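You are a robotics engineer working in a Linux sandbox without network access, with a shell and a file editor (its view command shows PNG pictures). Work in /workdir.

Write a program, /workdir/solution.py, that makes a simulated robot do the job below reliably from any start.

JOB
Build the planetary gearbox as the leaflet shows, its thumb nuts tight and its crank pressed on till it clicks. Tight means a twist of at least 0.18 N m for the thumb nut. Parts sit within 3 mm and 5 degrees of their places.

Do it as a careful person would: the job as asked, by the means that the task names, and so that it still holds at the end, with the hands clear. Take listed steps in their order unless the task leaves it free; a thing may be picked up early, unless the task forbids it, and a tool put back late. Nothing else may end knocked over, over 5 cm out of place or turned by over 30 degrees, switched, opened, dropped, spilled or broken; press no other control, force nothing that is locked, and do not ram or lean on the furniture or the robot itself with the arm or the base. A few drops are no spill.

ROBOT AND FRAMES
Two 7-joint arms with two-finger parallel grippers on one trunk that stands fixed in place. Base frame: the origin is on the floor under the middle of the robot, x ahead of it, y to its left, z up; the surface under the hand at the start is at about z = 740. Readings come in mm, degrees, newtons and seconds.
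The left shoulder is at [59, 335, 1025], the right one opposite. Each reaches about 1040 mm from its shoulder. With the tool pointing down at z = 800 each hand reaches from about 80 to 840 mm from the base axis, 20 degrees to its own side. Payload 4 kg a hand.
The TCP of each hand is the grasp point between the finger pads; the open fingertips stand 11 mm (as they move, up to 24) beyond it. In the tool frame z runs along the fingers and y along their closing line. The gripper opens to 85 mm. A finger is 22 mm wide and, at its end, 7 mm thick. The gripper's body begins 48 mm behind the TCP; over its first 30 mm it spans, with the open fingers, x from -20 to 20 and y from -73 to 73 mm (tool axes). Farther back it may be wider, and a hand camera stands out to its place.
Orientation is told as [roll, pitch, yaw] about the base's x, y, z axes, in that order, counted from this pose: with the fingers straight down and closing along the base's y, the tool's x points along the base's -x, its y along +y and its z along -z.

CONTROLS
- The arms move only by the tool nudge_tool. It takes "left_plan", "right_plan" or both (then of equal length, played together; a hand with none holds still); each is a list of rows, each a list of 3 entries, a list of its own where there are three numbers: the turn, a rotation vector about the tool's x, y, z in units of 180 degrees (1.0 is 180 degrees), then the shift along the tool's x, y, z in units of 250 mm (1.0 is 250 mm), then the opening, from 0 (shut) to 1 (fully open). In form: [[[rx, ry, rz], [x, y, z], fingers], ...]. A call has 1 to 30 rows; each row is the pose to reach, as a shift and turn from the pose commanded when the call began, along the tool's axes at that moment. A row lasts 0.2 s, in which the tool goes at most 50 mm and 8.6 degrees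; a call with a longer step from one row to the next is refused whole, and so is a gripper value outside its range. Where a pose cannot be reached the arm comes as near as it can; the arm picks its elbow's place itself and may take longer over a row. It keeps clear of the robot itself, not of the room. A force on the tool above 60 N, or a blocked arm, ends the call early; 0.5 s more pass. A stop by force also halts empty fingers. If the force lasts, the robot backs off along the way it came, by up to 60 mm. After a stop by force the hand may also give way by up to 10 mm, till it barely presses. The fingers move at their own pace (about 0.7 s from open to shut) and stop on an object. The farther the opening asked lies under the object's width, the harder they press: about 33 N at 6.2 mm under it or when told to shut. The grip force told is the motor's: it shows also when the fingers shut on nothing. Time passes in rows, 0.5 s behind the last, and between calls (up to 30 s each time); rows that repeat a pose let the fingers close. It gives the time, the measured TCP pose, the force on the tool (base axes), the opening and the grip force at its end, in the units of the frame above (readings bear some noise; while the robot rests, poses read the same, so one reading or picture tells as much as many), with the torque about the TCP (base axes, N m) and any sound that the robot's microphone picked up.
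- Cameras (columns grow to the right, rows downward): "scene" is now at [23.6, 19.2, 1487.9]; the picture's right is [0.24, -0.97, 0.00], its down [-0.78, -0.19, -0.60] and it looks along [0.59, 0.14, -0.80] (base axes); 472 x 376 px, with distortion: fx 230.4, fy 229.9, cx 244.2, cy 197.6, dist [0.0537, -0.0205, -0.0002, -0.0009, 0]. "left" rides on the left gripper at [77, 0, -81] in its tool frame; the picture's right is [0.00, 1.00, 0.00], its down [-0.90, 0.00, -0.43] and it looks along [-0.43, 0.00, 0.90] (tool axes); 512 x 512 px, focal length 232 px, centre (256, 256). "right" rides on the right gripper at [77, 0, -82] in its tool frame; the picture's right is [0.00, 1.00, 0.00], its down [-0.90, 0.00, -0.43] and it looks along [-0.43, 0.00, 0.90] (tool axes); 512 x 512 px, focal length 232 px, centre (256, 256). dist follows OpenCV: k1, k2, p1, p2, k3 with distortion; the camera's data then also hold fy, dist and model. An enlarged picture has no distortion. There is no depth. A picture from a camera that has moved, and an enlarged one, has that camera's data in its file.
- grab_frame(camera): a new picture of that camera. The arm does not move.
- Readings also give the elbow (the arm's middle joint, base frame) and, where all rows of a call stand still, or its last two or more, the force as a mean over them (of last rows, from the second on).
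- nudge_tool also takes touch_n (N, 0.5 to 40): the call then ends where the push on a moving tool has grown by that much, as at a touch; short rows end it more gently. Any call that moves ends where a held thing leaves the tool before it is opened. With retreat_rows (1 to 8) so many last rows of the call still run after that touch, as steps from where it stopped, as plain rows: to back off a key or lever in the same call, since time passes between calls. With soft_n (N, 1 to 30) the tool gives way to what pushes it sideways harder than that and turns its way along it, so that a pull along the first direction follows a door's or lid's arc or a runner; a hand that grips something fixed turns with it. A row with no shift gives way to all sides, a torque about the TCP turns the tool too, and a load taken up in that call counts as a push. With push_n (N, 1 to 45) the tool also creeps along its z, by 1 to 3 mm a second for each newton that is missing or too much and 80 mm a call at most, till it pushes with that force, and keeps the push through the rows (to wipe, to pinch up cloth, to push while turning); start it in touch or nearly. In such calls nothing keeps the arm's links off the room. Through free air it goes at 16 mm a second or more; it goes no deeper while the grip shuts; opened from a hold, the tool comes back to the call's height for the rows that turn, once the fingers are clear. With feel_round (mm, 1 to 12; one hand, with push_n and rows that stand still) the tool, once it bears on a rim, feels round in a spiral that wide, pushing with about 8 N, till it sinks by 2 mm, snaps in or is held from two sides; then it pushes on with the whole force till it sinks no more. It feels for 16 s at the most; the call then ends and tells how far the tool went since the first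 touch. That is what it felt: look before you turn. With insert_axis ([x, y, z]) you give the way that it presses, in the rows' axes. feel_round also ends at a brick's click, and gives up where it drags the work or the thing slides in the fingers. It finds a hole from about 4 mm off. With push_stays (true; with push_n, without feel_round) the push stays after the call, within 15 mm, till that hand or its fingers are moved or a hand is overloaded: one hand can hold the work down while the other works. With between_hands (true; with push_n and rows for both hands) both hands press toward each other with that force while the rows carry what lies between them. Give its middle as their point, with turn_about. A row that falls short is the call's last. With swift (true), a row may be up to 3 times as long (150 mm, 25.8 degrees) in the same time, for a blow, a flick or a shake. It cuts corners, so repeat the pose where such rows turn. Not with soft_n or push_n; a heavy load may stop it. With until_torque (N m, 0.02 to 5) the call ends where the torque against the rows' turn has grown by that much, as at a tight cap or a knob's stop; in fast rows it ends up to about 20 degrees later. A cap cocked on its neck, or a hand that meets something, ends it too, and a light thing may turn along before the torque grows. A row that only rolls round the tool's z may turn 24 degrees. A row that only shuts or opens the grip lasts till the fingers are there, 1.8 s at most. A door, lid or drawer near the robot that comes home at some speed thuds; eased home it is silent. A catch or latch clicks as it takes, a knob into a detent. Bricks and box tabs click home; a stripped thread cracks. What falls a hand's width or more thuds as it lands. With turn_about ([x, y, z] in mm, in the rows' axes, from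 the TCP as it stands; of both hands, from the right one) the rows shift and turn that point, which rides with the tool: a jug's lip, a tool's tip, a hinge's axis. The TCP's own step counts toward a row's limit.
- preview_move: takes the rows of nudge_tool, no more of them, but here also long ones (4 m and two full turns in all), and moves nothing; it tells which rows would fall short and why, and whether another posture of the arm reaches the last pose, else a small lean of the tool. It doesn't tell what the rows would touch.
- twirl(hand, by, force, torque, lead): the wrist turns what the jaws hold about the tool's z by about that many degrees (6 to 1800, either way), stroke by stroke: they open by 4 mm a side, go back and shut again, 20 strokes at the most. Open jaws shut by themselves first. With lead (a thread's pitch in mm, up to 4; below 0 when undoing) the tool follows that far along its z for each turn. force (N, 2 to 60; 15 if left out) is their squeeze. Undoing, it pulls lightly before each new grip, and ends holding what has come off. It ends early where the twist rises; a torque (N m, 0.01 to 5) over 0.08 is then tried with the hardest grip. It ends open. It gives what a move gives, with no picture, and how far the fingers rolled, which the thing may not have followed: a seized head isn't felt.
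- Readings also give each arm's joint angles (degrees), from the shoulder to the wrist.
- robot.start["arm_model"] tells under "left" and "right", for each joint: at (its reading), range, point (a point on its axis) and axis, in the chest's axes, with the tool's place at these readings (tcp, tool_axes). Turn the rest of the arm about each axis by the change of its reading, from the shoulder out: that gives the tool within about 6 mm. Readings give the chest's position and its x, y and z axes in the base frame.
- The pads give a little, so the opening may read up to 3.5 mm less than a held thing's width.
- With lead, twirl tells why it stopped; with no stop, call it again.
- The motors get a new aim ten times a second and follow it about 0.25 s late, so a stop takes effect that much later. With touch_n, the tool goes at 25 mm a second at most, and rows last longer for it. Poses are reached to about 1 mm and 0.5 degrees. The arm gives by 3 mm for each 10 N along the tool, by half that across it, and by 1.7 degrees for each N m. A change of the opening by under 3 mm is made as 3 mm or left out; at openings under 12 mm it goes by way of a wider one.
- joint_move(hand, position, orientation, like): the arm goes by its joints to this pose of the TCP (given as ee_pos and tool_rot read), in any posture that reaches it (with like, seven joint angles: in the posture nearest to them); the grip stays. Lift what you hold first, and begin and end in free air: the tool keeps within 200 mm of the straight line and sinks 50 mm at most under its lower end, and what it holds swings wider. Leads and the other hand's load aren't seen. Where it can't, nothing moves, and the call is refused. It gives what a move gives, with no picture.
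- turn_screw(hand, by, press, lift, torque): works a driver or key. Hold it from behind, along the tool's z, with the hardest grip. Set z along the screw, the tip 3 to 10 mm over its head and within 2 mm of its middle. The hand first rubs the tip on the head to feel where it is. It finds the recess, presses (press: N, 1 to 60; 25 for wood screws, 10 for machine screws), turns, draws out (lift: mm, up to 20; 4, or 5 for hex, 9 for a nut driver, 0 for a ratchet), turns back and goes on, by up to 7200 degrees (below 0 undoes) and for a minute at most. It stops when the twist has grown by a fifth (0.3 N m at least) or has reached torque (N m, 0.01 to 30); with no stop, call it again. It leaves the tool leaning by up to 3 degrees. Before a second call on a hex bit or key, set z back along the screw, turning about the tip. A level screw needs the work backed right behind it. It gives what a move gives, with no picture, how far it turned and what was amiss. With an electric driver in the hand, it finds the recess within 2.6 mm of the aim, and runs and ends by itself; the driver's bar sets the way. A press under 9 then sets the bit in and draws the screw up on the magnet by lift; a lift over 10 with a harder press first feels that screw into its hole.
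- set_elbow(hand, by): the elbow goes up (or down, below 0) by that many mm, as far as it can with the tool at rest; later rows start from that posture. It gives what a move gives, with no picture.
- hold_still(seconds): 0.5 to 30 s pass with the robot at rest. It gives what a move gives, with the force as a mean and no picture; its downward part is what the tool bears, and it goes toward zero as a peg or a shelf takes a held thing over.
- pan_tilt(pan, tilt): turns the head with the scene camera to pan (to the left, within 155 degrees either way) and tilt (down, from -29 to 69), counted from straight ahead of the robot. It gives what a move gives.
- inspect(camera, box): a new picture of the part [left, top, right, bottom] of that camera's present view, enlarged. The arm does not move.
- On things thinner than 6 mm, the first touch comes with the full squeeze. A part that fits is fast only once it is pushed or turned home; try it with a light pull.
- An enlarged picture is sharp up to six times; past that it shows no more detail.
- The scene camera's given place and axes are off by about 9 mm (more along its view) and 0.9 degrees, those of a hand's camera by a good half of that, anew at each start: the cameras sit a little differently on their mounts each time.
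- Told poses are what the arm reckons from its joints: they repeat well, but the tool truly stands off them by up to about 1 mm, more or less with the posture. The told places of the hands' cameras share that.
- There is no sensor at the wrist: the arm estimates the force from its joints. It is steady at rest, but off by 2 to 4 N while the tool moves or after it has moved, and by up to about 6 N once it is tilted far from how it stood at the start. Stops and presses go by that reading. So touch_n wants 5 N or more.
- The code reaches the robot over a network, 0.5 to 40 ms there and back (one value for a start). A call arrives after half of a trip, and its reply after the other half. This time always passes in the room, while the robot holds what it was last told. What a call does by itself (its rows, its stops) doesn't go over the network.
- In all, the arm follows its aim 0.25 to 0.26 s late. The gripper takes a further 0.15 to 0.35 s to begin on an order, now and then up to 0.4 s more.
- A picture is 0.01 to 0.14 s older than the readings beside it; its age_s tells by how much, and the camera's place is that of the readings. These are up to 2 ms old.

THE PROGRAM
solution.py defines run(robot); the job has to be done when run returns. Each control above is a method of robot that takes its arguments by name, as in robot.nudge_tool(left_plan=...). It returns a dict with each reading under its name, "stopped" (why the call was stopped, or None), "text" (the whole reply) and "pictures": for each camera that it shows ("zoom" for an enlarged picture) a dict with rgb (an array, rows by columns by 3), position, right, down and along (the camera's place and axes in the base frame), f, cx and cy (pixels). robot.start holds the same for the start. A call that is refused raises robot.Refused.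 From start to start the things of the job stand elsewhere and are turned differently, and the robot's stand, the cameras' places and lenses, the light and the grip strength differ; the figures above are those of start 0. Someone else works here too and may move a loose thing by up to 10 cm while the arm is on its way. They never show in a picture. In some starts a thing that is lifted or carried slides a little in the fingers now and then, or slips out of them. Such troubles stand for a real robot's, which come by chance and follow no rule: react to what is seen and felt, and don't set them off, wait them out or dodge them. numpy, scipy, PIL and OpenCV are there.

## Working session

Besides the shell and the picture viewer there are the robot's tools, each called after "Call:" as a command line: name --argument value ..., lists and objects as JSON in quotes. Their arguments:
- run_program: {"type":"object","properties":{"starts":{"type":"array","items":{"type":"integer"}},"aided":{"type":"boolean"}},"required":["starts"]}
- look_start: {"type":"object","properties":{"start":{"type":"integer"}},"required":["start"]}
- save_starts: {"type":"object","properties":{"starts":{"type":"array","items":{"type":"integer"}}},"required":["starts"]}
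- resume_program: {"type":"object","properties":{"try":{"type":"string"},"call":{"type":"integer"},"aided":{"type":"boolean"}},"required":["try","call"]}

Start 0 reads:
clock: 0.0
left_ee_pos: [478.7, 257.6, 1068.4]
left_tool_rot: [0.0, 0.0, 0.0]
left_contact_force: [0.0, 0.0, 0.0]
left_torque: [0.0, 0.0, 0.0]
left_width: 85.0
left_finger_force: 0.0
left_joint angles: [-14.0, 19.0, -33.7, 82.7, 10.5, 81.4, 160.2]
left_elbow: [188.1, 368.9, 1424.0]
right_ee_pos: [516.1, -169.4, 1016.8]
right_tool_rot: [0.0, 0.0, 0.1]
right_contact_force: [0.0, 0.0, 0.0]
right_torque: [0.0, 0.0, 0.0]
right_width: 85.0
right_finger_force: 0.0
right_joint angles: [-6.5, 31.5, -43.8, 78.3, 21.6, 78.6, 142.8]
right_elbow: [274.1, -361.0, 1386.2]
chest position: [0.1, 0.1, 1024.8]
chest axes: [[1.0, 0.0004, 0.0], [-0.0004, 1.0, 0.0], [0.0, 0.0, 1.0]]
head pan, tilt: [13.6, 52.9]
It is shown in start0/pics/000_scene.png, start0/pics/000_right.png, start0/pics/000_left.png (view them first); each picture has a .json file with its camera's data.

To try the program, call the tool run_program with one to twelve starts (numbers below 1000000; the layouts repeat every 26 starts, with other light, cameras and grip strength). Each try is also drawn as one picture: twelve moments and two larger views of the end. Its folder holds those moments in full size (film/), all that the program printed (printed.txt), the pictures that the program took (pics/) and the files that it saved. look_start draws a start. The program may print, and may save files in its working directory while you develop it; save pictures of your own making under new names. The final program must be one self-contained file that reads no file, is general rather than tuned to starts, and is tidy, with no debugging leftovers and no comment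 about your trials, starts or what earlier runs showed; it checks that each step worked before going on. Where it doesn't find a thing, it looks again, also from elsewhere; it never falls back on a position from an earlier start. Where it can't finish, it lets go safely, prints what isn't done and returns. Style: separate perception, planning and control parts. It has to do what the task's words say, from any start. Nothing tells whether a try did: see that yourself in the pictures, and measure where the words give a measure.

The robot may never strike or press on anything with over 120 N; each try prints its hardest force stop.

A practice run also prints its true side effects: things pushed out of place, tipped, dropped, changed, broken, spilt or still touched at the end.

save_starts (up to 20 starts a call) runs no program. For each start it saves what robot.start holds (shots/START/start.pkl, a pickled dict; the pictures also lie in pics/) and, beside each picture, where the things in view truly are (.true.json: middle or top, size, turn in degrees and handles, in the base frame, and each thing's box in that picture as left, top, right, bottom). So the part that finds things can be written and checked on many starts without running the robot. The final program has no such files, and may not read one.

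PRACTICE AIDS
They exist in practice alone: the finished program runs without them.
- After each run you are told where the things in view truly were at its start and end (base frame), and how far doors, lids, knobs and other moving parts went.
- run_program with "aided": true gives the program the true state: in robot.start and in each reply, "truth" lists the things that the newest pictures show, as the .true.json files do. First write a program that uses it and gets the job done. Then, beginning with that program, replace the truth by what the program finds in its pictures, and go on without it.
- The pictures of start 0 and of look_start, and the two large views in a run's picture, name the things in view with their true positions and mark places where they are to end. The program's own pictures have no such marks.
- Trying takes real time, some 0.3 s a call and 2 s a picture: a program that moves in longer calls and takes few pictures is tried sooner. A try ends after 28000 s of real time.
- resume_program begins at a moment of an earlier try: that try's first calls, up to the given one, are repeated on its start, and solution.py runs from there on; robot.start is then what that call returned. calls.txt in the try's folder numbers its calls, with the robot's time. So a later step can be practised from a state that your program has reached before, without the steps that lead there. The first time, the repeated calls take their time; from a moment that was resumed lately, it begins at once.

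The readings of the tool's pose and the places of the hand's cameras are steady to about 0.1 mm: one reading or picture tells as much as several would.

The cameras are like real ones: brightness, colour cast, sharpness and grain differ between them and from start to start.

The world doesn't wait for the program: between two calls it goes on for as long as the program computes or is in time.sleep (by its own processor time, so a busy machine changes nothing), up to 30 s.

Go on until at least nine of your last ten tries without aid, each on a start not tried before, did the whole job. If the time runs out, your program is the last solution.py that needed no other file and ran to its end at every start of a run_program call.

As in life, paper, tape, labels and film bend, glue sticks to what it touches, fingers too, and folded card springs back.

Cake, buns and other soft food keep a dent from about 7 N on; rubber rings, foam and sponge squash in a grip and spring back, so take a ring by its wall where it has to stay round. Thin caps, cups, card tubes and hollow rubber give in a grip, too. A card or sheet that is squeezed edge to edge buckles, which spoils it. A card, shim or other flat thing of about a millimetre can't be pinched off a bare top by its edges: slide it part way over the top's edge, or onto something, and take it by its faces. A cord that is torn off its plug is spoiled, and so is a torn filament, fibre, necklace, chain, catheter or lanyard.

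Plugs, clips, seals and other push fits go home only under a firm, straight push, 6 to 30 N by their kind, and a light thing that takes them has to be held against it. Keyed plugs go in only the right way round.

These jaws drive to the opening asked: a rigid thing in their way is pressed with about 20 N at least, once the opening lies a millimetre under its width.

```bash
cd /workdir; ls -laR . | head -50; cat start0/pics/*.json; nproc; free -g; python3 -c "import cv2, scipy, numpy; print(cv2.__version__, scipy.__version__, numpy.__version__)"
```

```text
.:
total 16
drwxr-xr-x  4 agent agent 4096 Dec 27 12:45 .
drwxr-xr-x 22 root  root  4096 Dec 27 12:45 ..
drwxr-xr-x  2 agent agent 4096 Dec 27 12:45 pics
drwxr-xr-x  3 agent agent 4096 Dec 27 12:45 start0

./pics:
total 8
drwxr-xr-x 2 agent agent 4096 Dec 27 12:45 .
drwxr-xr-x 4 agent agent 4096 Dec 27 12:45 ..

./start0:
total 12
drwxr-xr-x 3 agent agent 4096 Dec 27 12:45 .
drwxr-xr-x 4 agent agent 4096 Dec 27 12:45 ..
drwxr-xr-x 2 agent agent 4096 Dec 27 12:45 pics

./start0/pics:
total 912
drwxr-xr-x 2 agent agent   4096 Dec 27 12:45 .
drwxr-xr-x 3 agent agent   4096 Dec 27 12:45 ..
-rw-r--r-- 1 agent agent    191 Jan  1  1970 000_left.json
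-rw-r--r-- 1 agent agent 317797 Jan  1  1970 000_left.png
-rw-r--r-- 1 agent agent    195 Jan  1  1970 000_right.json
-rw-r--r-- 1 agent agent 326548 Jan  1  1970 000_right.png
-rw-r--r-- 1 agent agent    273 Jan  1  1970 000_scene.json
-rw-r--r-- 1 agent agent 265976 Jan  1  1970 000_scene.png
{"position": [402.1, 258.2, 1150.7], "right": [-0.0001, 1.0, 0.0002], "down": [0.9029, -0.0, 0.4299], "along": [0.4299, 0.0002, -0.9029], "f": 232.1, "cx": 256.0, "cy": 256.0, "age_s": 0.111}{"position": [438.7, -169.7, 1098.6], "right": [-0.0014, 1.0, -0.0001], "down": [0.9028, 0.0012, 0.4301], "along": [0.4301, 0.0006, -0.9028], "f": 232.1, "cx": 256.0, "cy": 256.0, "age_s": 0.134}{"position": [23.6, 19.2, 1487.9], "right": [0.2352, -0.9719, 0.0], "down": [-0.7755, -0.1877, -0.6028], "along": [0.5859, 0.1418, -0.7979], "f": 230.4, "cx": 244.2, "cy": 197.6, "fy": 229.9, "dist": [0.0537, -0.0205, -0.0002, -0.0009, 0], "model": "radial", "age_s": 0.13}2
               total        used        free      shared  buff/cache   available
Mem:               3           0           3           0           0           3
Swap:              0           0           0
4.12.0 1.16.1 2.3.5
```

View /workdir/start0/pics/000_scene.png

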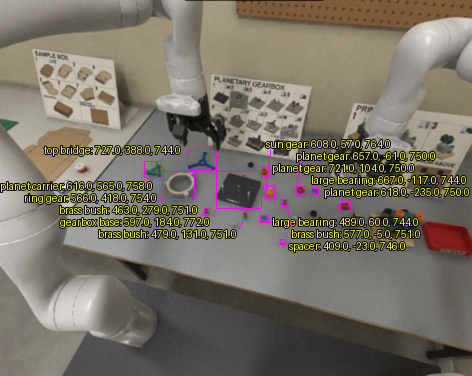

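View /workdir/start0/pics/000_right.png

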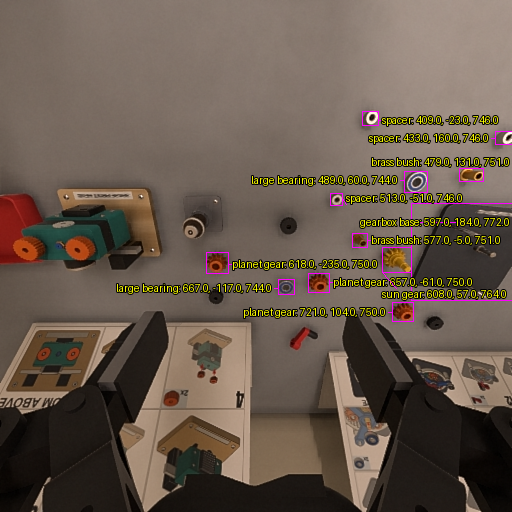

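View /workdir/start0/pics/000_left.png

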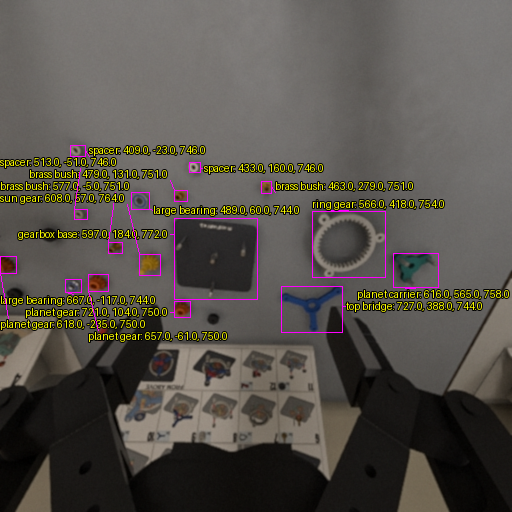

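Call:
save_starts --starts '[0,1,2,3,4,5,6,7,8,9,10,11,12]'

```text
shots/0: start.pkl, pics/000_scene.true.json, pics/000_right.true.json, pics/000_left.true.json
shots/1: start.pkl, pics/000_scene.true.json, pics/000_right.true.json, pics/000_left.true.json
shots/2: start.pkl, pics/000_scene.true.json, pics/000_right.true.json, pics/000_left.true.json
shots/3: start.pkl, pics/000_scene.true.json, pics/000_right.true.json, pics/000_left.true.json
shots/4: start.pkl, pics/000_scene.true.json, pics/000_right.true.json, pics/000_left.true.json
shots/5: start.pkl, pics/000_scene.true.json, pics/000_right.true.json, pics/000_left.true.json
shots/6: start.pkl, pics/000_scene.true.json, pics/000_right.true.json, pics/000_left.true.json
shots/7: start.pkl, pics/000_scene.true.json, pics/000_right.true.json, pics/000_left.true.json
shots/8: start.pkl, pics/000_scene.true.json, pics/000_right.true.json, pics/000_left.true.json
shots/9: start.pkl, pics/000_scene.true.json, pics/000_right.true.json, pics/000_left.true.json
shots/10: start.pkl, pics/000_scene.true.json, pics/000_right.true.json, pics/000_left.true.json
shots/11: start.pkl, pics/000_scene.true.json, pics/000_right.true.json, pics/000_left.true.json
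shots/12: start.pkl, pics/000_scene.true.json, pics/000_right.true.json, pics/000_left.true.json
```

```bash
cd /workdir; cat > solution.py <<'E'
def run(robot):
    s = robot.start
    print({k:v for k,v in s.items() if k not in ('pictures',)})
    r = robot.inspect(camera="scene", box=[205,70,315,160])
    print(r['text'])
    r = robot.inspect(camera="scene", box=[205,70,265,120])
    r = robot.inspect(camera="scene", box=[255,70,315,120])
    r = robot.inspect(camera="scene", box=[205,110,265,160])
    r = robot.inspect(camera="scene", box=[255,110,315,160])
    r = robot.inspect(camera="left", box=[165,205,265,305])
    r = robot.inspect(camera="left", box=[300,195,400,295])
    print({k:v for k,v in r.items() if k not in ('pictures',)})
    print({k:(v if k!='rgb' else v.shape) for k,v in r['pictures']['zoom'].items()})
E
```

```text
(no output)
```

Call:
run_program --starts '[0]' --aided true

```text
start 0: the program ran to its end; ended at 0 s after 7 calls; force stops 0; side effects: none; picture: runs/002_start0/film.png
truly, at the start (base frame, mm): gearbox base middle [597.0, 184.0, 772.0], turned -95.0 degrees; large bearing middle [667.0, -117.0, 744.0], turned -24.0 degrees; large bearing middle [489.0, 60.0, 744.0], turned -152.0 degrees; planet carrier middle [616.0, 565.0, 758.0], turned 91.0 degrees; brass bush middle [577.0, -5.0, 751.0], turned -85.0 degrees; planet gear middle [721.0, 104.0, 750.0], turned 95.0 degrees; brass bush middle [463.0, 279.0, 751.0], turned 4.0 degrees; planet gear middle [618.0, -235.0, 750.0], turned -95.0 degrees; brass bush middle [479.0, 131.0, 751.0], turned -67.0 degrees; planet gear middle [657.0, -61.0, 750.0], turned -159.0 degrees; sun gear middle [608.0, 57.0, 764.0], turned -146.0 degrees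; ring gear middle [566.0, 418.0, 754.0], turned -107.0 degrees; spacer middle [513.0, -51.0, 746.0], turned -175.0 degrees; spacer middle [433.0, 160.0, 746.0], turned -125.0 degrees; spacer middle [409.0, -23.0, 746.0], turned -52.0 degrees; top bridge middle [727.0, 388.0, 744.0], turned -80.0 degrees
truly, at the end (base frame, mm): gearbox base middle [597.0, 184.0, 772.0], turned -95.0 degrees; large bearing middle [667.0, -117.0, 744.0], turned -24.0 degrees; large bearing middle [489.0, 60.0, 744.0], turned -152.0 degrees; planet carrier middle [616.0, 565.0, 758.0], turned 91.0 degrees; brass bush middle [577.0, -5.0, 751.0], turned -85.0 degrees; planet gear middle [721.0, 104.0, 750.0], turned 95.0 degrees; brass bush middle [463.0, 279.0, 751.0], turned 4.0 degrees; planet gear middle [618.0, -235.0, 750.0], turned -95.0 degrees; brass bush middle [479.0, 131.0, 751.0], turned -67.0 degrees; planet gear middle [657.0, -61.0, 750.0], turned -159.0 degrees; sun gear middle [608.0, 57.0, 764.0], turned -146.0 degrees; ring gear middle [566.0, 418.0, 754.0], turned -107.0 degrees; spacer middle [513.0, -51.0, 746.0], turned -175.0 degrees; spacer middle [433.0, 160.0, 746.0], turned -125.0 degrees; spacer middle [409.0, -23.0, 746.0], turned -52.0 degrees; top bridge middle [727.0, 388.0, 744.0], turned -80.0 degrees
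'gearbox base', 'centre': [597.0, 184.0, 772.0], 'size': [152.0, 144.0, 64.0], 'yaw': -95.0, 'tilt': 0, 'foot_top_z': [740.0, 804.0]}, {'name': 'large bearing', 'centre': [667.0, -117.0, 744.0], 'size': [28.0, 28.0, 8.0], 'yaw': -24.0, 'tilt': 0, 'foot_top_z': [740.0, 748.0]}, {'name': 'large bearing', 'centre': [489.0, 60.0, 744.0], 'size': [28.0, 28.0, 8.0], 'yaw': -152.0, 'tilt': 0, 'foot_top_z': [740.0, 748.0]}, {'name': 'planet carrier', 'centre': [616.0, 565.0, 758.0], 'size': [70.0, 63.0, 35.0], 'yaw': 91.0, 'tilt': 0, 'foot_top_z': [740.0, 775.0]}, {'name': 'brass bush', 'centre': [577.0, -5.0, 751.0], 'size': [18.0, 18.0, 22.0], 'yaw': -85.0, 'tilt': 0, 'foot_top_z': [740.0, 762.0]}, {'name': 'planet gear', 'centre': [721.0, 104.0, 750.0], 'size': [34.0, 34.0, 21.0], 'yaw': 95.0, 'tilt': 0, 'foot_top_z': [740.0, 761.0]}, {'name': 'brass bush', 'centre': [463.0, 279.0, 751.0], 'size': [18.0, 18.0, 22.0], 'yaw': 4.0, 'tilt': 0, 'foot_top_z': [740.0, 762.0]}, {'name': 'planet gear', 'centre': [618.0, -235.0, 750.0], 'size': [34.0, 34.0, 21.0], 'yaw': -95.0, 'tilt': 0, 'foot_top_z': [740.0, 761.0]}, {'name': 'brass bush', 'centre': [479.0, 131.0, 751.0], 'size': [18.0, 18.0, 22.0], 'yaw': -67.0, 'tilt': 0, 'foot_top_z': [740.0, 762.0]}, {'name': 'planet gear', 'centre': [657.0, -61.0, 750.0], 'size': [34.0, 34.0, 21.0], 'yaw': -159.0, 'tilt': 0, 'foot_top_z': [740.0, 761.0]}, {'name': 'sun gear', 'centre': [608.0, 57.0, 764.0], 'size': [34.0, 34.0, 49.0], 'yaw': -146.0, 'tilt': 0, 'foot_top_z': [740.0, 789.0]}, {'name': 'ring gear', 'centre': [566.0, 418.0, 754.0], 'size': [125.0, 126.0, 27.0], 'yaw': -107.0, 'tilt': 0, 'foot_top_z': [740.0, 767.0]}, {'name': 'spacer', 'centre': [513.0, -51.0, 746.0], 'size': [15.0, 15.0, 12.0], 'yaw': -175.0, 'tilt': 0, 'foot_top_z':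 [740.0, 752.0]}, {'name': 'spacer', 'centre': [433.0, 160.0, 746.0], 'size': [15.0, 15.0, 12.0], 'yaw': -125.0, 'tilt': 0, 'foot_top_z': [740.0, 752.0]}, {'name': 'spacer', 'centre': [409.0, -23.0, 746.0], 'size': [15.0, 15.0, 12.0], 'yaw': -52.0, 'tilt': 0, 'foot_top_z': [740.0, 752.0]}, {'name': 'top bridge', 'centre': [727.0, 388.0, 744.0], 'size': [126.0, 112.0, 8.0], 'yaw': -80.0, 'tilt': 0, 'foot_top_z': [740.0, 748.0]}]}
{'position': array([ 402.2,  257.9, 1150.8]), 'right': array([7.e-04, 1.e+00, 3.e-04]), 'down': array([ 9.029e-01, -7.000e-04,  4.300e-01]), 'along': array([ 0.43  ,  0.    , -0.9029]), 'f': 1188.3, 'cx': -225.3, 'cy': 312.3, 'age_s': 0.108, 'rgb': (512, 512, 3)}
```

```bash
cd /workdir; ls -R runs | head -60; cat runs/002_start0/printed.txt | head -c 6000; echo; cat runs/002_start0/calls.txt; cat shots/0/pics/000_right.true.json
```

```text
runs:
002_start0

runs/002_start0:
calls.txt
film
film.png
pics
printed.txt
solution.py

runs/002_start0/film:
00_0s.png
01_0s.png
02_0s.png
03_0s.png
04_0s.png
05_0s.png
06_0s.png
07_0s.png
08_0s.png
09_0s.png
10_0s.png
11_0s.png

runs/002_start0/pics:
000_left.json
000_left.png
000_right.json
000_right.png
000_scene.json
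000_scene.png
001_zoom.json
001_zoom.png
002_zoom.json
002_zoom.png
003_zoom.json
003_zoom.png
004_zoom.json
004_zoom.png
005_zoom.json
005_zoom.png
006_zoom.json
006_zoom.png
007_zoom.json
007_zoom.png
{'stopped': None, 'text': 'clock: 0.0\nleft_ee_pos: [478.7, 257.6, 1068.4]\nleft_tool_rot: [0.0, 0.0, 0.0]\nleft_contact_force: [0.0, 0.0, 0.0]\nleft_torque: [0.0, 0.0, 0.0]\nleft_width: 85.0\nleft_finger_force: 0.0\nleft_joint angles: [-14.0, 19.0, -33.7, 82.7, 10.5, 81.4, 160.2]\nleft_elbow: [188.1, 368.9, 1424.0]\nright_ee_pos: [516.1, -169.4, 1016.8]\nright_tool_rot: [0.0, 0.0, 0.1]\nright_contact_force: [0.0, 0.0, 0.0]\nright_torque: [0.0, 0.0, 0.0]\nright_width: 85.0\nright_finger_force: 0.0\nright_joint angles: [-6.5, 31.5, -43.8, 78.3, 21.6, 78.6, 142.8]\nright_elbow: [274.1, -361.0, 1386.2]\nchest position: [0.1, 0.1, 1024.8]\nchest axes: [[1.0, 0.0004, 0.0], [-0.0004, 1.0, 0.0], [0.0, 0.0, 1.0]]\nhead pan, tilt: [13.6, 52.9]', 'clock': 0.0, 'left_ee_pos': [478.7, 257.6, 1068.4], 'left_tool_rot': [0.0, 0.0, 0.0], 'left_contact_force': [0.0, 0.0, 0.0], 'left_torque': [0.0, 0.0, 0.0], 'left_width': 85.0, 'left_finger_force': 0.0, 'left_joint angles': [-14.0, 19.0, -33.7, 82.7, 10.5, 81.4, 160.2], 'left_elbow': [188.1, 368.9, 1424.0], 'right_ee_pos': [516.1, -169.4, 1016.8], 'right_tool_rot': [0.0, 0.0, 0.1], 'right_contact_force': [0.0, 0.0, 0.0], 'right_torque': [0.0, 0.0, 0.0], 'right_width': 85.0, 'right_finger_force': 0.0, 'right_joint angles': [-6.5, 31.5, -43.8, 78.3, 21.6, 78.6, 142.8], 'right_elbow': [274.1, -361.0, 1386.2], 'chest position': [0.1, 0.1, 1024.8], 'chest axes': [[1.0, 0.0004, 0.0], [-0.0004, 1.0, 0.0], [0.0, 0.0, 1.0]], 'head pan, tilt': [13.6, 52.9], 'truth': [{'name': 'gearbox base', 'centre': [597.0, 184.0, 772.0], 'size': [152.0, 144.0, 64.0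], 'yaw': -95.0, 'tilt': 0, 'foot_top_z': [740.0, 804.0]}, {'name': 'large bearing', 'centre': [667.0, -117.0, 744.0], 'size': [28.0, 28.0, 8.0], 'yaw': -24.0, 'tilt': 0, 'foot_top_z': [740.0, 748.0]}, {'name': 'large bearing', 'centre': [489.0, 60.0, 744.0], 'size': [28.0, 28.0, 8.0], 'yaw': -152.0, 'tilt': 0, 'foot_top_z': [740.0, 748.0]}, {'name': 'planet carrier', 'centre': [616.0, 565.0, 758.0], 'size': [70.0, 63.0, 35.0], 'yaw': 91.0, 'tilt': 0, 'foot_top_z': [740.0, 775.0]}, {'name': 'brass bush', 'centre': [577.0, -5.0, 751.0], 'size': [18.0, 18.0, 22.0], 'yaw': -85.0, 'tilt': 0, 'foot_top_z': [740.0, 762.0]}, {'name': 'planet gear', 'centre': [721.0, 104.0, 750.0], 'size': [34.0, 34.0, 21.0], 'yaw': 95.0, 'tilt': 0, 'foot_top_z': [740.0, 761.0]}, {'name': 'brass bush', 'centre': [463.0, 279.0, 751.0], 'size': [18.0, 18.0, 22.0], 'yaw': 4.0, 'tilt': 0, 'foot_top_z': [740.0, 762.0]}, {'name': 'planet gear', 'centre': [618.0, -235.0, 750.0], 'size': [34.0, 34.0, 21.0], 'yaw': -95.0, 'tilt': 0, 'foot_top_z': [740.0, 761.0]}, {'name': 'brass bush', 'centre': [479.0, 131.0, 751.0], 'size': [18.0, 18.0, 22.0], 'yaw': -67.0, 'tilt': 0, 'foot_top_z': [740.0, 762.0]}, {'name': 'planet gear', 'centre': [657.0, -61.0, 750.0], 'size': [34.0, 34.0, 21.0], 'yaw': -159.0, 'tilt': 0, 'foot_top_z': [740.0, 761.0]}, {'name': 'sun gear', 'centre': [608.0, 57.0, 764.0], 'size': [34.0, 34.0, 49.0], 'yaw': -146.0, 'tilt': 0, 'foot_top_z': [740.0, 789.0]}, {'name': 'ring gear', 'centre': [566.0, 418.0, 754.0], 'size': [125.0, 126.0, 27.0], 'yaw': -107.0, 'tilt': 0, 'foot_top_z': [740.0, 767.0]}, {'name': 'spacer', 'centre': [513.0, -51.0, 746.0], 'size': [15.0, 15.0, 12.0], 'yaw': -175.0, 'tilt': 0, 'foot_top_z': [740.0, 752.0]}, {'name': 'spacer', 'centre': [433.0, 160.0, 746.0], 'size':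 [15.0, 15.0, 12.0], 'yaw': -125.0, 'tilt': 0, 'foot_top_z': [740.0, 752.0]}, {'name': 'spacer', 'centre': [409.0, -23.0, 746.0], 'size': [15.0, 15.0, 12.0], 'yaw': -52.0, 'tilt': 0, 'foot_top_z': [740.0, 752.0]}, {'name': 'top bridge', 'centre': [727.0, 388.0, 744.0], 'size': [126.0, 112.0, 8.0], 'yaw': -80.0, 'tilt': 0, 'foot_top_z': [740.0, 748.0]}], 'arm_model': {'left': {'at': [-14.04, 19.02, -33.66, 82.74, 10.53, 81.39, 160.25], 'range': [[-175.0, 175.0], [-126.0, 126.0], [-175.0, 175.0], [2.0, 145.0], [-175.0, 175.0], [-117.0, 117.0], [-175.0, 175.0]], 'point': [[60.0, 330.0, -128.4], [58.7, 335.2, 0.0], [123.7, 358.0, 198.9], [188.2, 368.7, 398.9], [380.3, 293.1, 368.9], [478.8, 257.6, 353.1], [478.7, 257.4, 185.6]], 'axis': [[0.0, 0.0, -1.0], [-0.2426, 0.9701, 0.0], [0.3162, 0.0791, 0.9454], [0.3063, 0.9346, -0.1806], [0.9306, -0.334, -0.1496], [0.3378, 0.9412, 0.0], [0.0001, 0.0, -1.0]], 'slides': [False, False, False, False, False, False, False], 'tcp': [478.8, 257.4, 43.6], 'tool_axes': [[-1.0, -0.0002, -0.0001], [-0.0002, 1.0, 0.0], [0.0001, 0.0, -1.0]]}, 'right': {'at': [-6.47, 31.49, -43.78, 78.31, 21.64, 78.63, 142.85], 'range': [[-175.0, 175.0], [-126.0, 126.0], [-175.0, 175.0], [2.0, 145.0], [-175.0, 175.0], [-117.0, 117.0], [-175.0, 175.0]], 'point': [[60.0, -330.0, -128.4], [59.4, -335.3, 0.0], [167.9, -354.1, 179.4], [273.8, -361.5, 361.1], [433.3, -232.8, 322.4], [515.9, -169.8, 301.6], [515.9, -169.6, 134.2]], 'axis': [[0.0, 0.0, 1.0], [0.1127, 0.9936, 0.0], [-0.519, 0.0589, -0.8528], [-0.5049, 0.7839, 0.3614], [-0.7806, -0.5934, 0.1966], [-0.6052, 0.7961, -0.0003], [-0.0006, -0.0001, 1.0]], 'slides': [False, False, False, False, False, False, False], 'tcp': [516.0, -169.6, -7.9], 'tool_axes': [[-1.0, -0.0016, -0.0006], [-0.0016, 1.0, 0.0001], [0.0006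, 0.0001, -1.0]]}}}
4.25 times; it has an f, cx and cy of its own
{'stopped': None, 'text': '5.12 times; it has an f, cx and cy of its own', '5.12 times; it has an f, cx and cy of its own': '', 'truth': [{'name': 'gearbox base', 'centre': [597.0, 184.0, 772.0], 'size': [152.0, 144.0, 64.0], 'yaw': -95.0, 'tilt': 0, 'foot_top_z': [740.0, 804.0]}, {'name': 'large bearing', 'centre': [667.0, -117.0, 744.0], 'size': [28.0, 28.0, 8.0], 'yaw': -24.0, 'tilt': 0, 'foot_top_z': [740.0, 748.0]}, {'name': 'large bearing', 'centre': [489.0, 60.0, 744.0], 'size': [28.0, 28.0, 8.0], 'yaw': -152.0, 'tilt': 0, 'foot_top_z': [740.0, 748.0]}, {'name': 'planet carrier', 'centre': [616.0, 565.0, 758.0], 'size': [70.0, 63.0, 35.0], 'yaw': 91.0, 'tilt': 0, 'foot_top_z': [740.0, 775.0]}, {'name': 'brass
1 0.1 s inspect
2 0.1 s inspect
3 0.1 s inspect
4 0.1 s inspect
5 0.2 s inspect
6 0.2 s inspect
7 0.2 s inspect
{"time_s": 0.0, "things": [{"name": "gearbox base", "centre": [597.0, 184.0, 772.0], "size": [152.0, 144.0, 64.0], "yaw": -95.0, "tilt": 0, "foot_top_z": [740.0, 804.0], "box": [411, 203, 512, 300]}, {"name": "large bearing", "centre": [667.0, -117.0, 744.0], "size": [28.0, 28.0, 8.0], "yaw": -24.0, "tilt": 0, "foot_top_z": [740.0, 748.0], "box": [278, 279, 294, 294]}, {"name": "large bearing", "centre": [489.0, 60.0, 744.0], "size": [28.0, 28.0, 8.0], "yaw": -152.0, "tilt": 0, "foot_top_z": [740.0, 748.0], "box": [404, 171, 427, 192]}, {"name": "planet carrier", "centre": [616.0, 565.0, 758.0], "size": [70.0, 63.0, 35.0], "yaw": 91.0, "tilt": 0, "foot_top_z": [740.0, 775.0]}, {"name": "brass bush", "centre": [577.0, -5.0, 751.0], "size": [18.0, 18.0, 22.0], "yaw": -85.0, "tilt": 0, "foot_top_z": [740.0, 762.0], "box": [352, 233, 367, 247]}, {"name": "planet gear", "centre": [721.0, 104.0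, 750.0], "size": [34.0, 34.0, 21.0], "yaw": 95.0, "tilt": 0, "foot_top_z": [740.0, 761.0], "box": [392, 302, 413, 321]}, {"name": "brass bush", "centre": [463.0, 279.0, 751.0], "size": [18.0, 18.0, 22.0], "yaw": 4.0, "tilt": 0, "foot_top_z": [740.0, 762.0]}, {"name": "planet gear", "centre": [618.0, -235.0, 750.0], "size": [34.0, 34.0, 21.0], "yaw": -95.0, "tilt": 0, "foot_top_z": [740.0, 761.0], "box": [206, 252, 228, 273]}, {"name": "brass bush", "centre": [479.0, 131.0, 751.0], "size": [18.0, 18.0, 22.0], "yaw": -67.0, "tilt": 0, "foot_top_z": [740.0, 762.0], "box": [459, 168, 483, 181]}, {"name": "planet gear", "centre": [657.0, -61.0, 750.0], "size": [34.0, 34.0, 21.0], "yaw": -159.0, "tilt": 0, "foot_top_z": [740.0, 761.0], "box": [308, 273, 329, 292]}, {"name": "sun gear", "centre": [608.0, 57.0, 764.0], "size": [34.0, 34.0, 49.0], "yaw": -146.0, "tilt": 0, "foot_top_z": [740.0, 789.0], "box": [382, 247, 411, 272]}, {"name": "ring gear", "centre": [566.0, 418.0, 754.0], "size": [125.0, 126.0, 27.0], "yaw": -107.0, "tilt": 0, "foot_top_z": [740.0, 767.0]}, {"name": "spacer", "centre": [513.0, -51.0, 746.0], "size": [15.0, 15.0, 12.0], "yaw": -175.0, "tilt": 0, "foot_top_z": [740.0, 752.0], "box": [330, 193, 342, 205]}, {"name": "spacer", "centre": [433.0, 160.0, 746.0], "size": [15.0, 15.0, 12.0], "yaw": -125.0, "tilt": 0, "foot_top_z": [740.0, 752.0], "box": [495, 131, 512, 144]}, {"name": "spacer", "centre": [409.0, -23.0, 746.0], "size": [15.0, 15.0, 12.0], "yaw": -52.0, "tilt": 0, "foot_top_z": [740.0, 752.0], "box": [362, 111, 378, 125]}, {"name": "top bridge", "centre": [727.0, 388.0, 744.0], "size": [126.0, 112.0, 8.0], "yaw": -80.0, "tilt": 0, "foot_top_z": [740.0, 748.0]}]}
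```

View /workdir/runs/002_start0/pics/001_zoom.png

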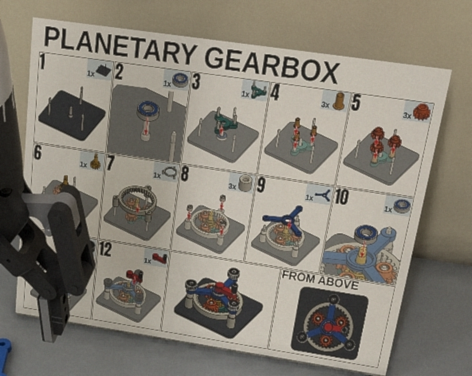

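View /workdir/runs/002_start0/pics/006_zoom.png

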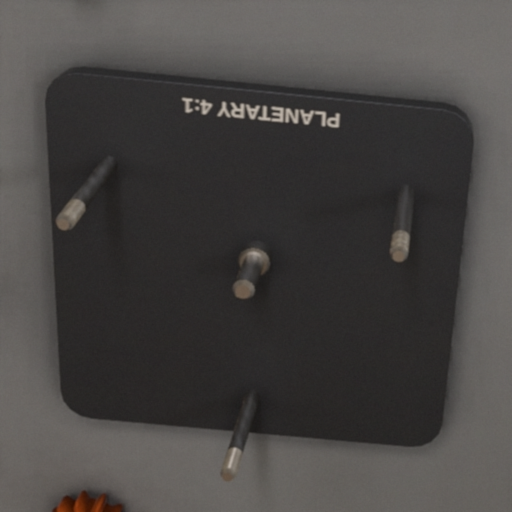

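View /workdir/runs/002_start0/film.png

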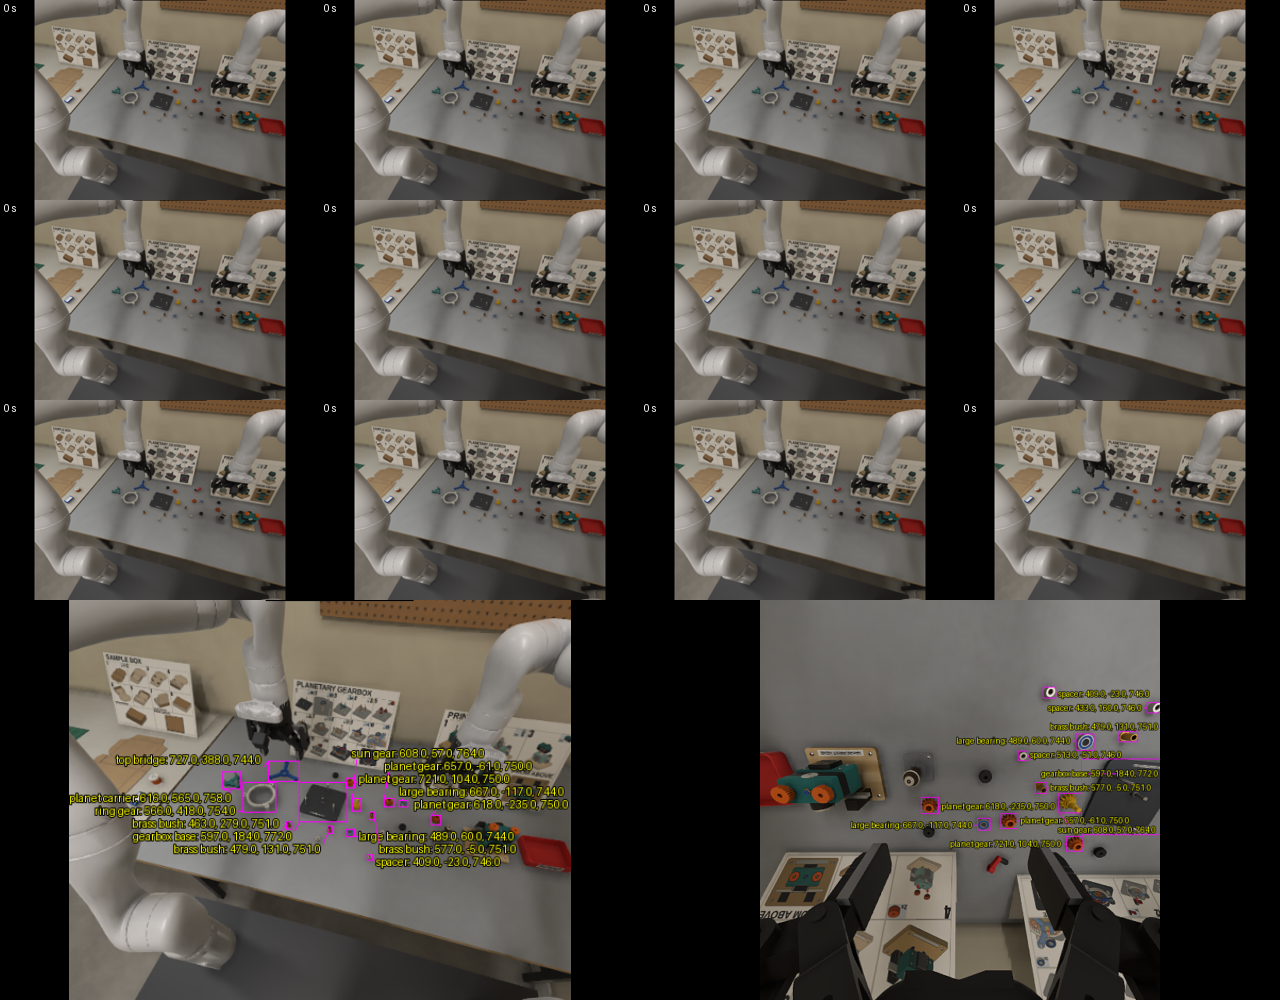

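```bash
mkdir -p /workdir/dev; cd /workdir; cat > dev/base0.py <<'E'
import numpy as np, cv2, math
from scipy.spatial.transform import Rotation as Rot
R0 = np.diag([-1.0, 1.0, -1.0])
def rot_of(rpy):
    return Rot.from_euler('xyz', rpy, degrees=True).as_matrix() @ R0
def rpy_of(R):
    return Rot.from_matrix(R @ R0).as_euler('xyz', degrees=True)
class Arm:
    def __init__(s, robot, name, st):
        s.robot, s.name, s.st = robot, name, st
        s.grip = st[name+'_width']/85.0
    @property
    def p(s): return np.array(s.st[s.name+'_ee_pos'], float)
    @property
    def R(s): return rot_of(s.st[s.name+'_tool_rot'])
    def call(s, rows, **kw):
        r = s.robot.nudge_tool(**{s.name+'_plan': rows}, **kw)
        s.st.update({k:v for k,v in r.items()})
        return r
    def move(s, p=None, rpy=None, grip=None, step=45., astep=8., hold=0, **kw):
        if grip is not None: s.grip = grip
        p = s.p if p is None else np.array(p, float)
        R = s.R if rpy is None else rot_of(rpy)
        while True:
            d = s.R.T @ (p - s.p)
            w = Rot.from_matrix(s.R.T @ R).as_rotvec(degrees=True)
            n = max(1, int(math.ceil(max(np.linalg.norm(d)/step, np.linalg.norm(w)/astep))))
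            m = min(n, 30-hold)
            rows = [[(w*(i+1)/n/180).tolist(), (d*(i+1)/n/250).tolist(), float(s.grip)] for i in range(m)]
            rows += [rows[-1]]*hold
            r = s.call(rows, **kw)
            if m == n or r['stopped']: return r
E
cat dev/base0.py > solution.py; cat >> solution.py <<'E'
def run(robot):
    st = dict(robot.start)
    L = Arm(robot,'left',st); R = Arm(robot,'right',st)
    r = L.move([680,210,960],[0,-30,0], grip=1)
    print(r['text']); print(r['pictures'].keys())
    r = robot.grab_frame(camera='left')
    print(r['text'])
    r = L.move([720,210,900],[0,-45,0], grip=1)
    print(r['text'])
    r = robot.grab_frame(camera='left')
E
```

```text
(no output)
```

Call:
run_program --starts '[0]' --aided true

```text
start 0: the program ran to its end; ended at 3 s after 4 calls; force stops 0; side effects: none; picture: runs/003_start0/film.png
truly, at the start (base frame, mm): gearbox base middle [597.0, 184.0, 772.0], turned -95.0 degrees; large bearing middle [667.0, -117.0, 744.0], turned -24.0 degrees; large bearing middle [489.0, 60.0, 744.0], turned -152.0 degrees; planet carrier middle [616.0, 565.0, 758.0], turned 91.0 degrees; brass bush middle [577.0, -5.0, 751.0], turned -85.0 degrees; planet gear middle [721.0, 104.0, 750.0], turned 95.0 degrees; brass bush middle [463.0, 279.0, 751.0], turned 4.0 degrees; planet gear middle [618.0, -235.0, 750.0], turned -95.0 degrees; brass bush middle [479.0, 131.0, 751.0], turned -67.0 degrees; planet gear middle [657.0, -61.0, 750.0], turned -159.0 degrees; sun gear middle [608.0, 57.0, 764.0], turned -146.0 degrees; ring gear middle [566.0, 418.0, 754.0], turned -107.0 degrees; spacer middle [513.0, -51.0, 746.0], turned -175.0 degrees; spacer middle [433.0, 160.0, 746.0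], turned -125.0 degrees; spacer middle [409.0, -23.0, 746.0], turned -52.0 degrees; top bridge middle [727.0, 388.0, 744.0], turned -80.0 degrees
truly, at the end (base frame, mm): gearbox base middle [597.0, 184.0, 772.0], turned -95.0 degrees; large bearing middle [667.0, -117.0, 744.0], turned -24.0 degrees; large bearing middle [489.0, 60.0, 744.0], turned -152.0 degrees; planet carrier middle [616.0, 565.0, 758.0], turned 91.0 degrees; brass bush middle [577.0, -5.0, 751.0], turned -85.0 degrees; planet gear middle [721.0, 104.0, 750.0], turned 95.0 degrees; brass bush middle [463.0, 279.0, 751.0], turned 4.0 degrees; planet gear middle [618.0, -235.0, 750.0], turned -95.0 degrees; brass bush middle [479.0, 131.0, 751.0], turned -67.0 degrees; planet gear middle [657.0, -61.0, 750.0], turned -159.0 degrees; sun gear middle [608.0, 57.0, 764.0], turned -146.0 degrees; ring gear middle [566.0, 418.0, 754.0], turned -107.0 degrees; spacer middle [513.0, -51.0, 746.0], turned -175.0 degrees; spacer middle [433.0, 160.0, 746.0], turned -125.0 degrees; spacer middle [409.0, -23.0, 746.0], turned -52.0 degrees; top bridge middle [727.0, 388.0, 744.0], turned -80.0 degrees
clock: 1.8
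left_ee_pos: [679.7, 209.6, 960.9]
left_tool_rot: [0.1, -29.9, 0.0]
left_contact_force: [-0.5, -0.5, -1.5]
left_torque: [0.17, -0.2, 0.18]
left_width: 85.0
left_finger_force: 0.0
left_joint angles: [0.3, 32.1, -22.0, 90.1, 35.5, 35.2, 138.7]
left_elbow: [280.9, 335.0, 1383.2]
right_ee_pos: [516.2, -169.4, 1016.8]
right_tool_rot: [0.0, 0.0, 0.1]
right_contact_force: [-0.3, 0.6, -0.3]
right_torque: [-0.11, 0.02, 0.11]
right_width: 85.0
right_finger_force: 0.0
right_joint angles: [-6.4, 31.5, -43.8, 78.3, 21.7, 78.6, 142.8]
right_elbow: [274.1, -361.0, 1386.2]
left joints allow a turn about the tool's z of: [50.0, -360.0]
chest position: [0.1, 0.1, 1024.8]
chest axes: [[1.0, 0.0, 0.0], [0.0, 1.0, 0.0], [0.0, 0.0, 1.0]]
head pan, tilt: [13.6, 52.9]
dict_keys([])
taken
clock: 3.4
left_ee_pos: [720.4, 210.3, 899.8]
left_tool_rot: [-0.1, -44.8, -0.1]
left_contact_force: [-1.4, -0.1, -3.6]
left_torque: [0.14, -0.3, 0.17]
left_width: 85.0
left_finger_force: 0.1
left_joint angles: [32.8, 39.2, 27.1, 103.2, 54.7, -5.4, 105.9]
left_elbow: [289.1, 189.8, 1349.0]
right_ee_pos: [516.2, -169.3, 1016.7]
right_tool_rot: [0.0, 0.0, 0.1]
right_contact_force: [-0.2, 1.0, 0.3]
right_torque: [-0.24, 0.01, 0.07]
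right_width: 85.0
right_finger_force: 0.0
right_joint angles: [-6.4, 31.5, -43.8, 78.2, 21.7, 78.7, 142.8]
right_elbow: [274.1, -361.0, 1386.2]
left joints allow a turn about the tool's z of: [170.0, -360.0]
chest position: [0.1, 0.1, 1024.8]
chest axes: [[1.0, 0.0, 0.0], [0.0, 1.0, 0.0], [0.0, 0.0, 1.0]]
head pan, tilt: [13.6, 52.9]
```

```bash
cd /workdir; ls runs/003_start0/pics
```

```text
000_left.json
000_left.png
000_right.json
000_right.png
000_scene.json
000_scene.png
002_left.json
002_left.png
004_left.json
004_left.png
```

View /workdir/runs/003_start0/pics/002_left.png

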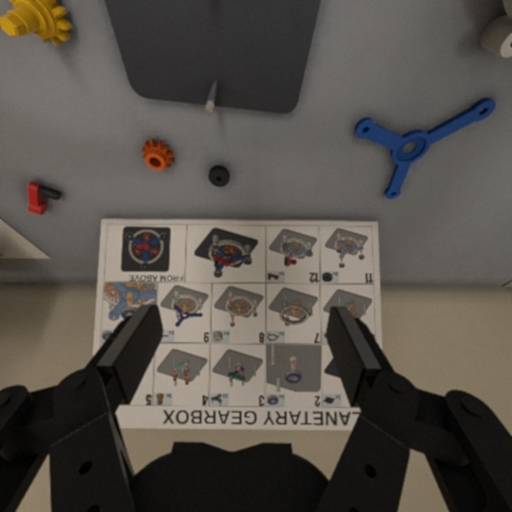

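```bash
cd /workdir; cat dev/base0.py > solution.py; cat >> solution.py <<'E'
def proj(c,P):
    d=np.array(P)-c['position']; z=d@c['along']
    return np.array([c['cx']+c['f']*(d@c['right'])/z, c['cy']+c['f']*(d@c['down'])/z])
def run(robot):
    st = dict(robot.start)
    L = Arm(robot,'left',st); R = Arm(robot,'right',st)
    r = L.move([680,210,1010],[0,-35,0], grip=1)
    r = L.move([760,210,1000],[0,-48,0], grip=1)
    print(r['text'])
    r = robot.grab_frame(camera='left')
    for y in range(60,300,60):
        for x in range(100,400,60):
            robot.inspect(camera='left', box=[x,y,x+86,y+86])
    r = L.move([400,450,1060],[0,0,0], grip=1)
    for y in (70,110):
        for x in (200,240):
            robot.inspect(camera='scene', box=[x,y,x+78,y+62])
E
```

```text
(no output)
```

Call:
run_program --starts '[0]'

```text
start 0: the program ran to its end; ended at 6 s after 28 calls; force stops 0; side effects: none; picture: runs/004_start0/film.png
truly, at the start (base frame, mm): gearbox base middle [597.0, 184.0, 772.0], turned -95.0 degrees; large bearing middle [667.0, -117.0, 744.0], turned -24.0 degrees; large bearing middle [489.0, 60.0, 744.0], turned -152.0 degrees; planet carrier middle [616.0, 565.0, 758.0], turned 91.0 degrees; brass bush middle [577.0, -5.0, 751.0], turned -85.0 degrees; planet gear middle [721.0, 104.0, 750.0], turned 95.0 degrees; brass bush middle [463.0, 279.0, 751.0], turned 4.0 degrees; planet gear middle [618.0, -235.0, 750.0], turned -95.0 degrees; brass bush middle [479.0, 131.0, 751.0], turned -67.0 degrees; planet gear middle [657.0, -61.0, 750.0], turned -159.0 degrees; sun gear middle [608.0, 57.0, 764.0], turned -146.0 degrees; ring gear middle [566.0, 418.0, 754.0], turned -107.0 degrees; spacer middle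 [513.0, -51.0, 746.0], turned -175.0 degrees; spacer middle [433.0, 160.0, 746.0], turned -125.0 degrees; spacer middle [409.0, -23.0, 746.0], turned -52.0 degrees; top bridge middle [727.0, 388.0, 744.0], turned -80.0 degrees
truly, at the end (base frame, mm): gearbox base middle [597.0, 184.0, 772.0], turned -95.0 degrees; large bearing middle [667.0, -117.0, 744.0], turned -24.0 degrees; large bearing middle [489.0, 60.0, 744.0], turned -152.0 degrees; planet carrier middle [616.0, 565.0, 758.0], turned 91.0 degrees; brass bush middle [577.0, -5.0, 751.0], turned -85.0 degrees; planet gear middle [721.0, 104.0, 750.0], turned 95.0 degrees; brass bush middle [463.0, 279.0, 751.0], turned 4.0 degrees; planet gear middle [618.0, -235.0, 750.0], turned -95.0 degrees; brass bush middle [479.0, 131.0, 751.0], turned -67.0 degrees; planet gear middle [657.0, -61.0, 750.0], turned -159.0 degrees; sun gear middle [608.0, 57.0, 764.0], turned -146.0 degrees; ring gear middle [566.0, 418.0, 754.0], turned -107.0 degrees; spacer middle [513.0, -51.0, 746.0], turned -175.0 degrees; spacer middle [433.0, 160.0, 746.0], turned -125.0 degrees; spacer middle [409.0, -23.0, 746.0], turned -52.0 degrees; top bridge middle [727.0, 388.0, 744.0], turned -80.0 degrees
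clock: 2.7
left_ee_pos: [760.5, 210.7, 999.9]
left_tool_rot: [-0.3, -47.7, 0.4]
left_contact_force: [-1.1, -1.0, -1.8]
left_torque: [0.23, -0.11, 0.44]
left_width: 85.0
left_finger_force: 0.0
left_joint angles: [10.8, 32.4, -5.0, 91.0, 53.9, 16.0, 118.7]
left_elbow: [282.0, 292.9, 1380.0]
right_ee_pos: [516.2, -169.4, 1016.8]
right_tool_rot: [0.0, 0.0, 0.1]
right_contact_force: [0.1, 0.5, 0.9]
right_torque: [-0.11, 0.04, -0.05]
right_width: 85.0
right_finger_force: 0.2
right_joint angles: [-6.4, 31.5, -43.8, 78.3, 21.7, 78.7, 142.8]
right_elbow: [274.1, -361.0, 1386.2]
left joints allow a turn about the tool's z of: [70.0, -360.0]
chest position: [0.1, 0.1, 1024.8]
chest axes: [[1.0, 0.0, 0.0], [0.0, 1.0, 0.0], [0.0, 0.0, 1.0]]
head pan, tilt: [13.6, 52.9]
```

View /workdir/runs/004_start0/pics/003_left.png

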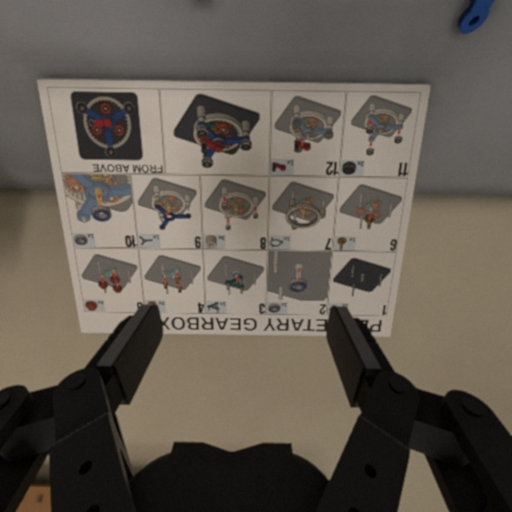

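```bash
cd /workdir; cat > dev/mosaic.py <<'E'
import json,glob,cv2,numpy as np
d='runs/004_start0/pics/'
fs=sorted(glob.glob(d+'*_zoom.json'))[:20]
big=np.zeros((512*6,512*6,3),np.uint8)
for f in fs:
    c=json.load(open(f)); im=cv2.imread(f[:-5]+'.png')
    s=232.1*6/c['f']
    M=np.array([[s,0,1536-s*c['cx']],[0,s,1536-s*c['cy']]])
    w=cv2.warpAffine(im,M,(3072,3072)); m=cv2.warpAffine(np.ones((512,512),np.uint8),M,(3072,3072),flags=0)
    m=cv2.erode(m,np.ones((5,5)))
    big[m>0]=w[m>0]
ys,xs=np.nonzero(big.sum(2)); big=big[ys.min():ys.max(),xs.min():xs.max()][::-1,::-1]
cv2.imwrite('pics/leaflet.png',big); print(big.shape)
E
python3 dev/mosaic.py
```

```text
(1591, 1951, 3)
```

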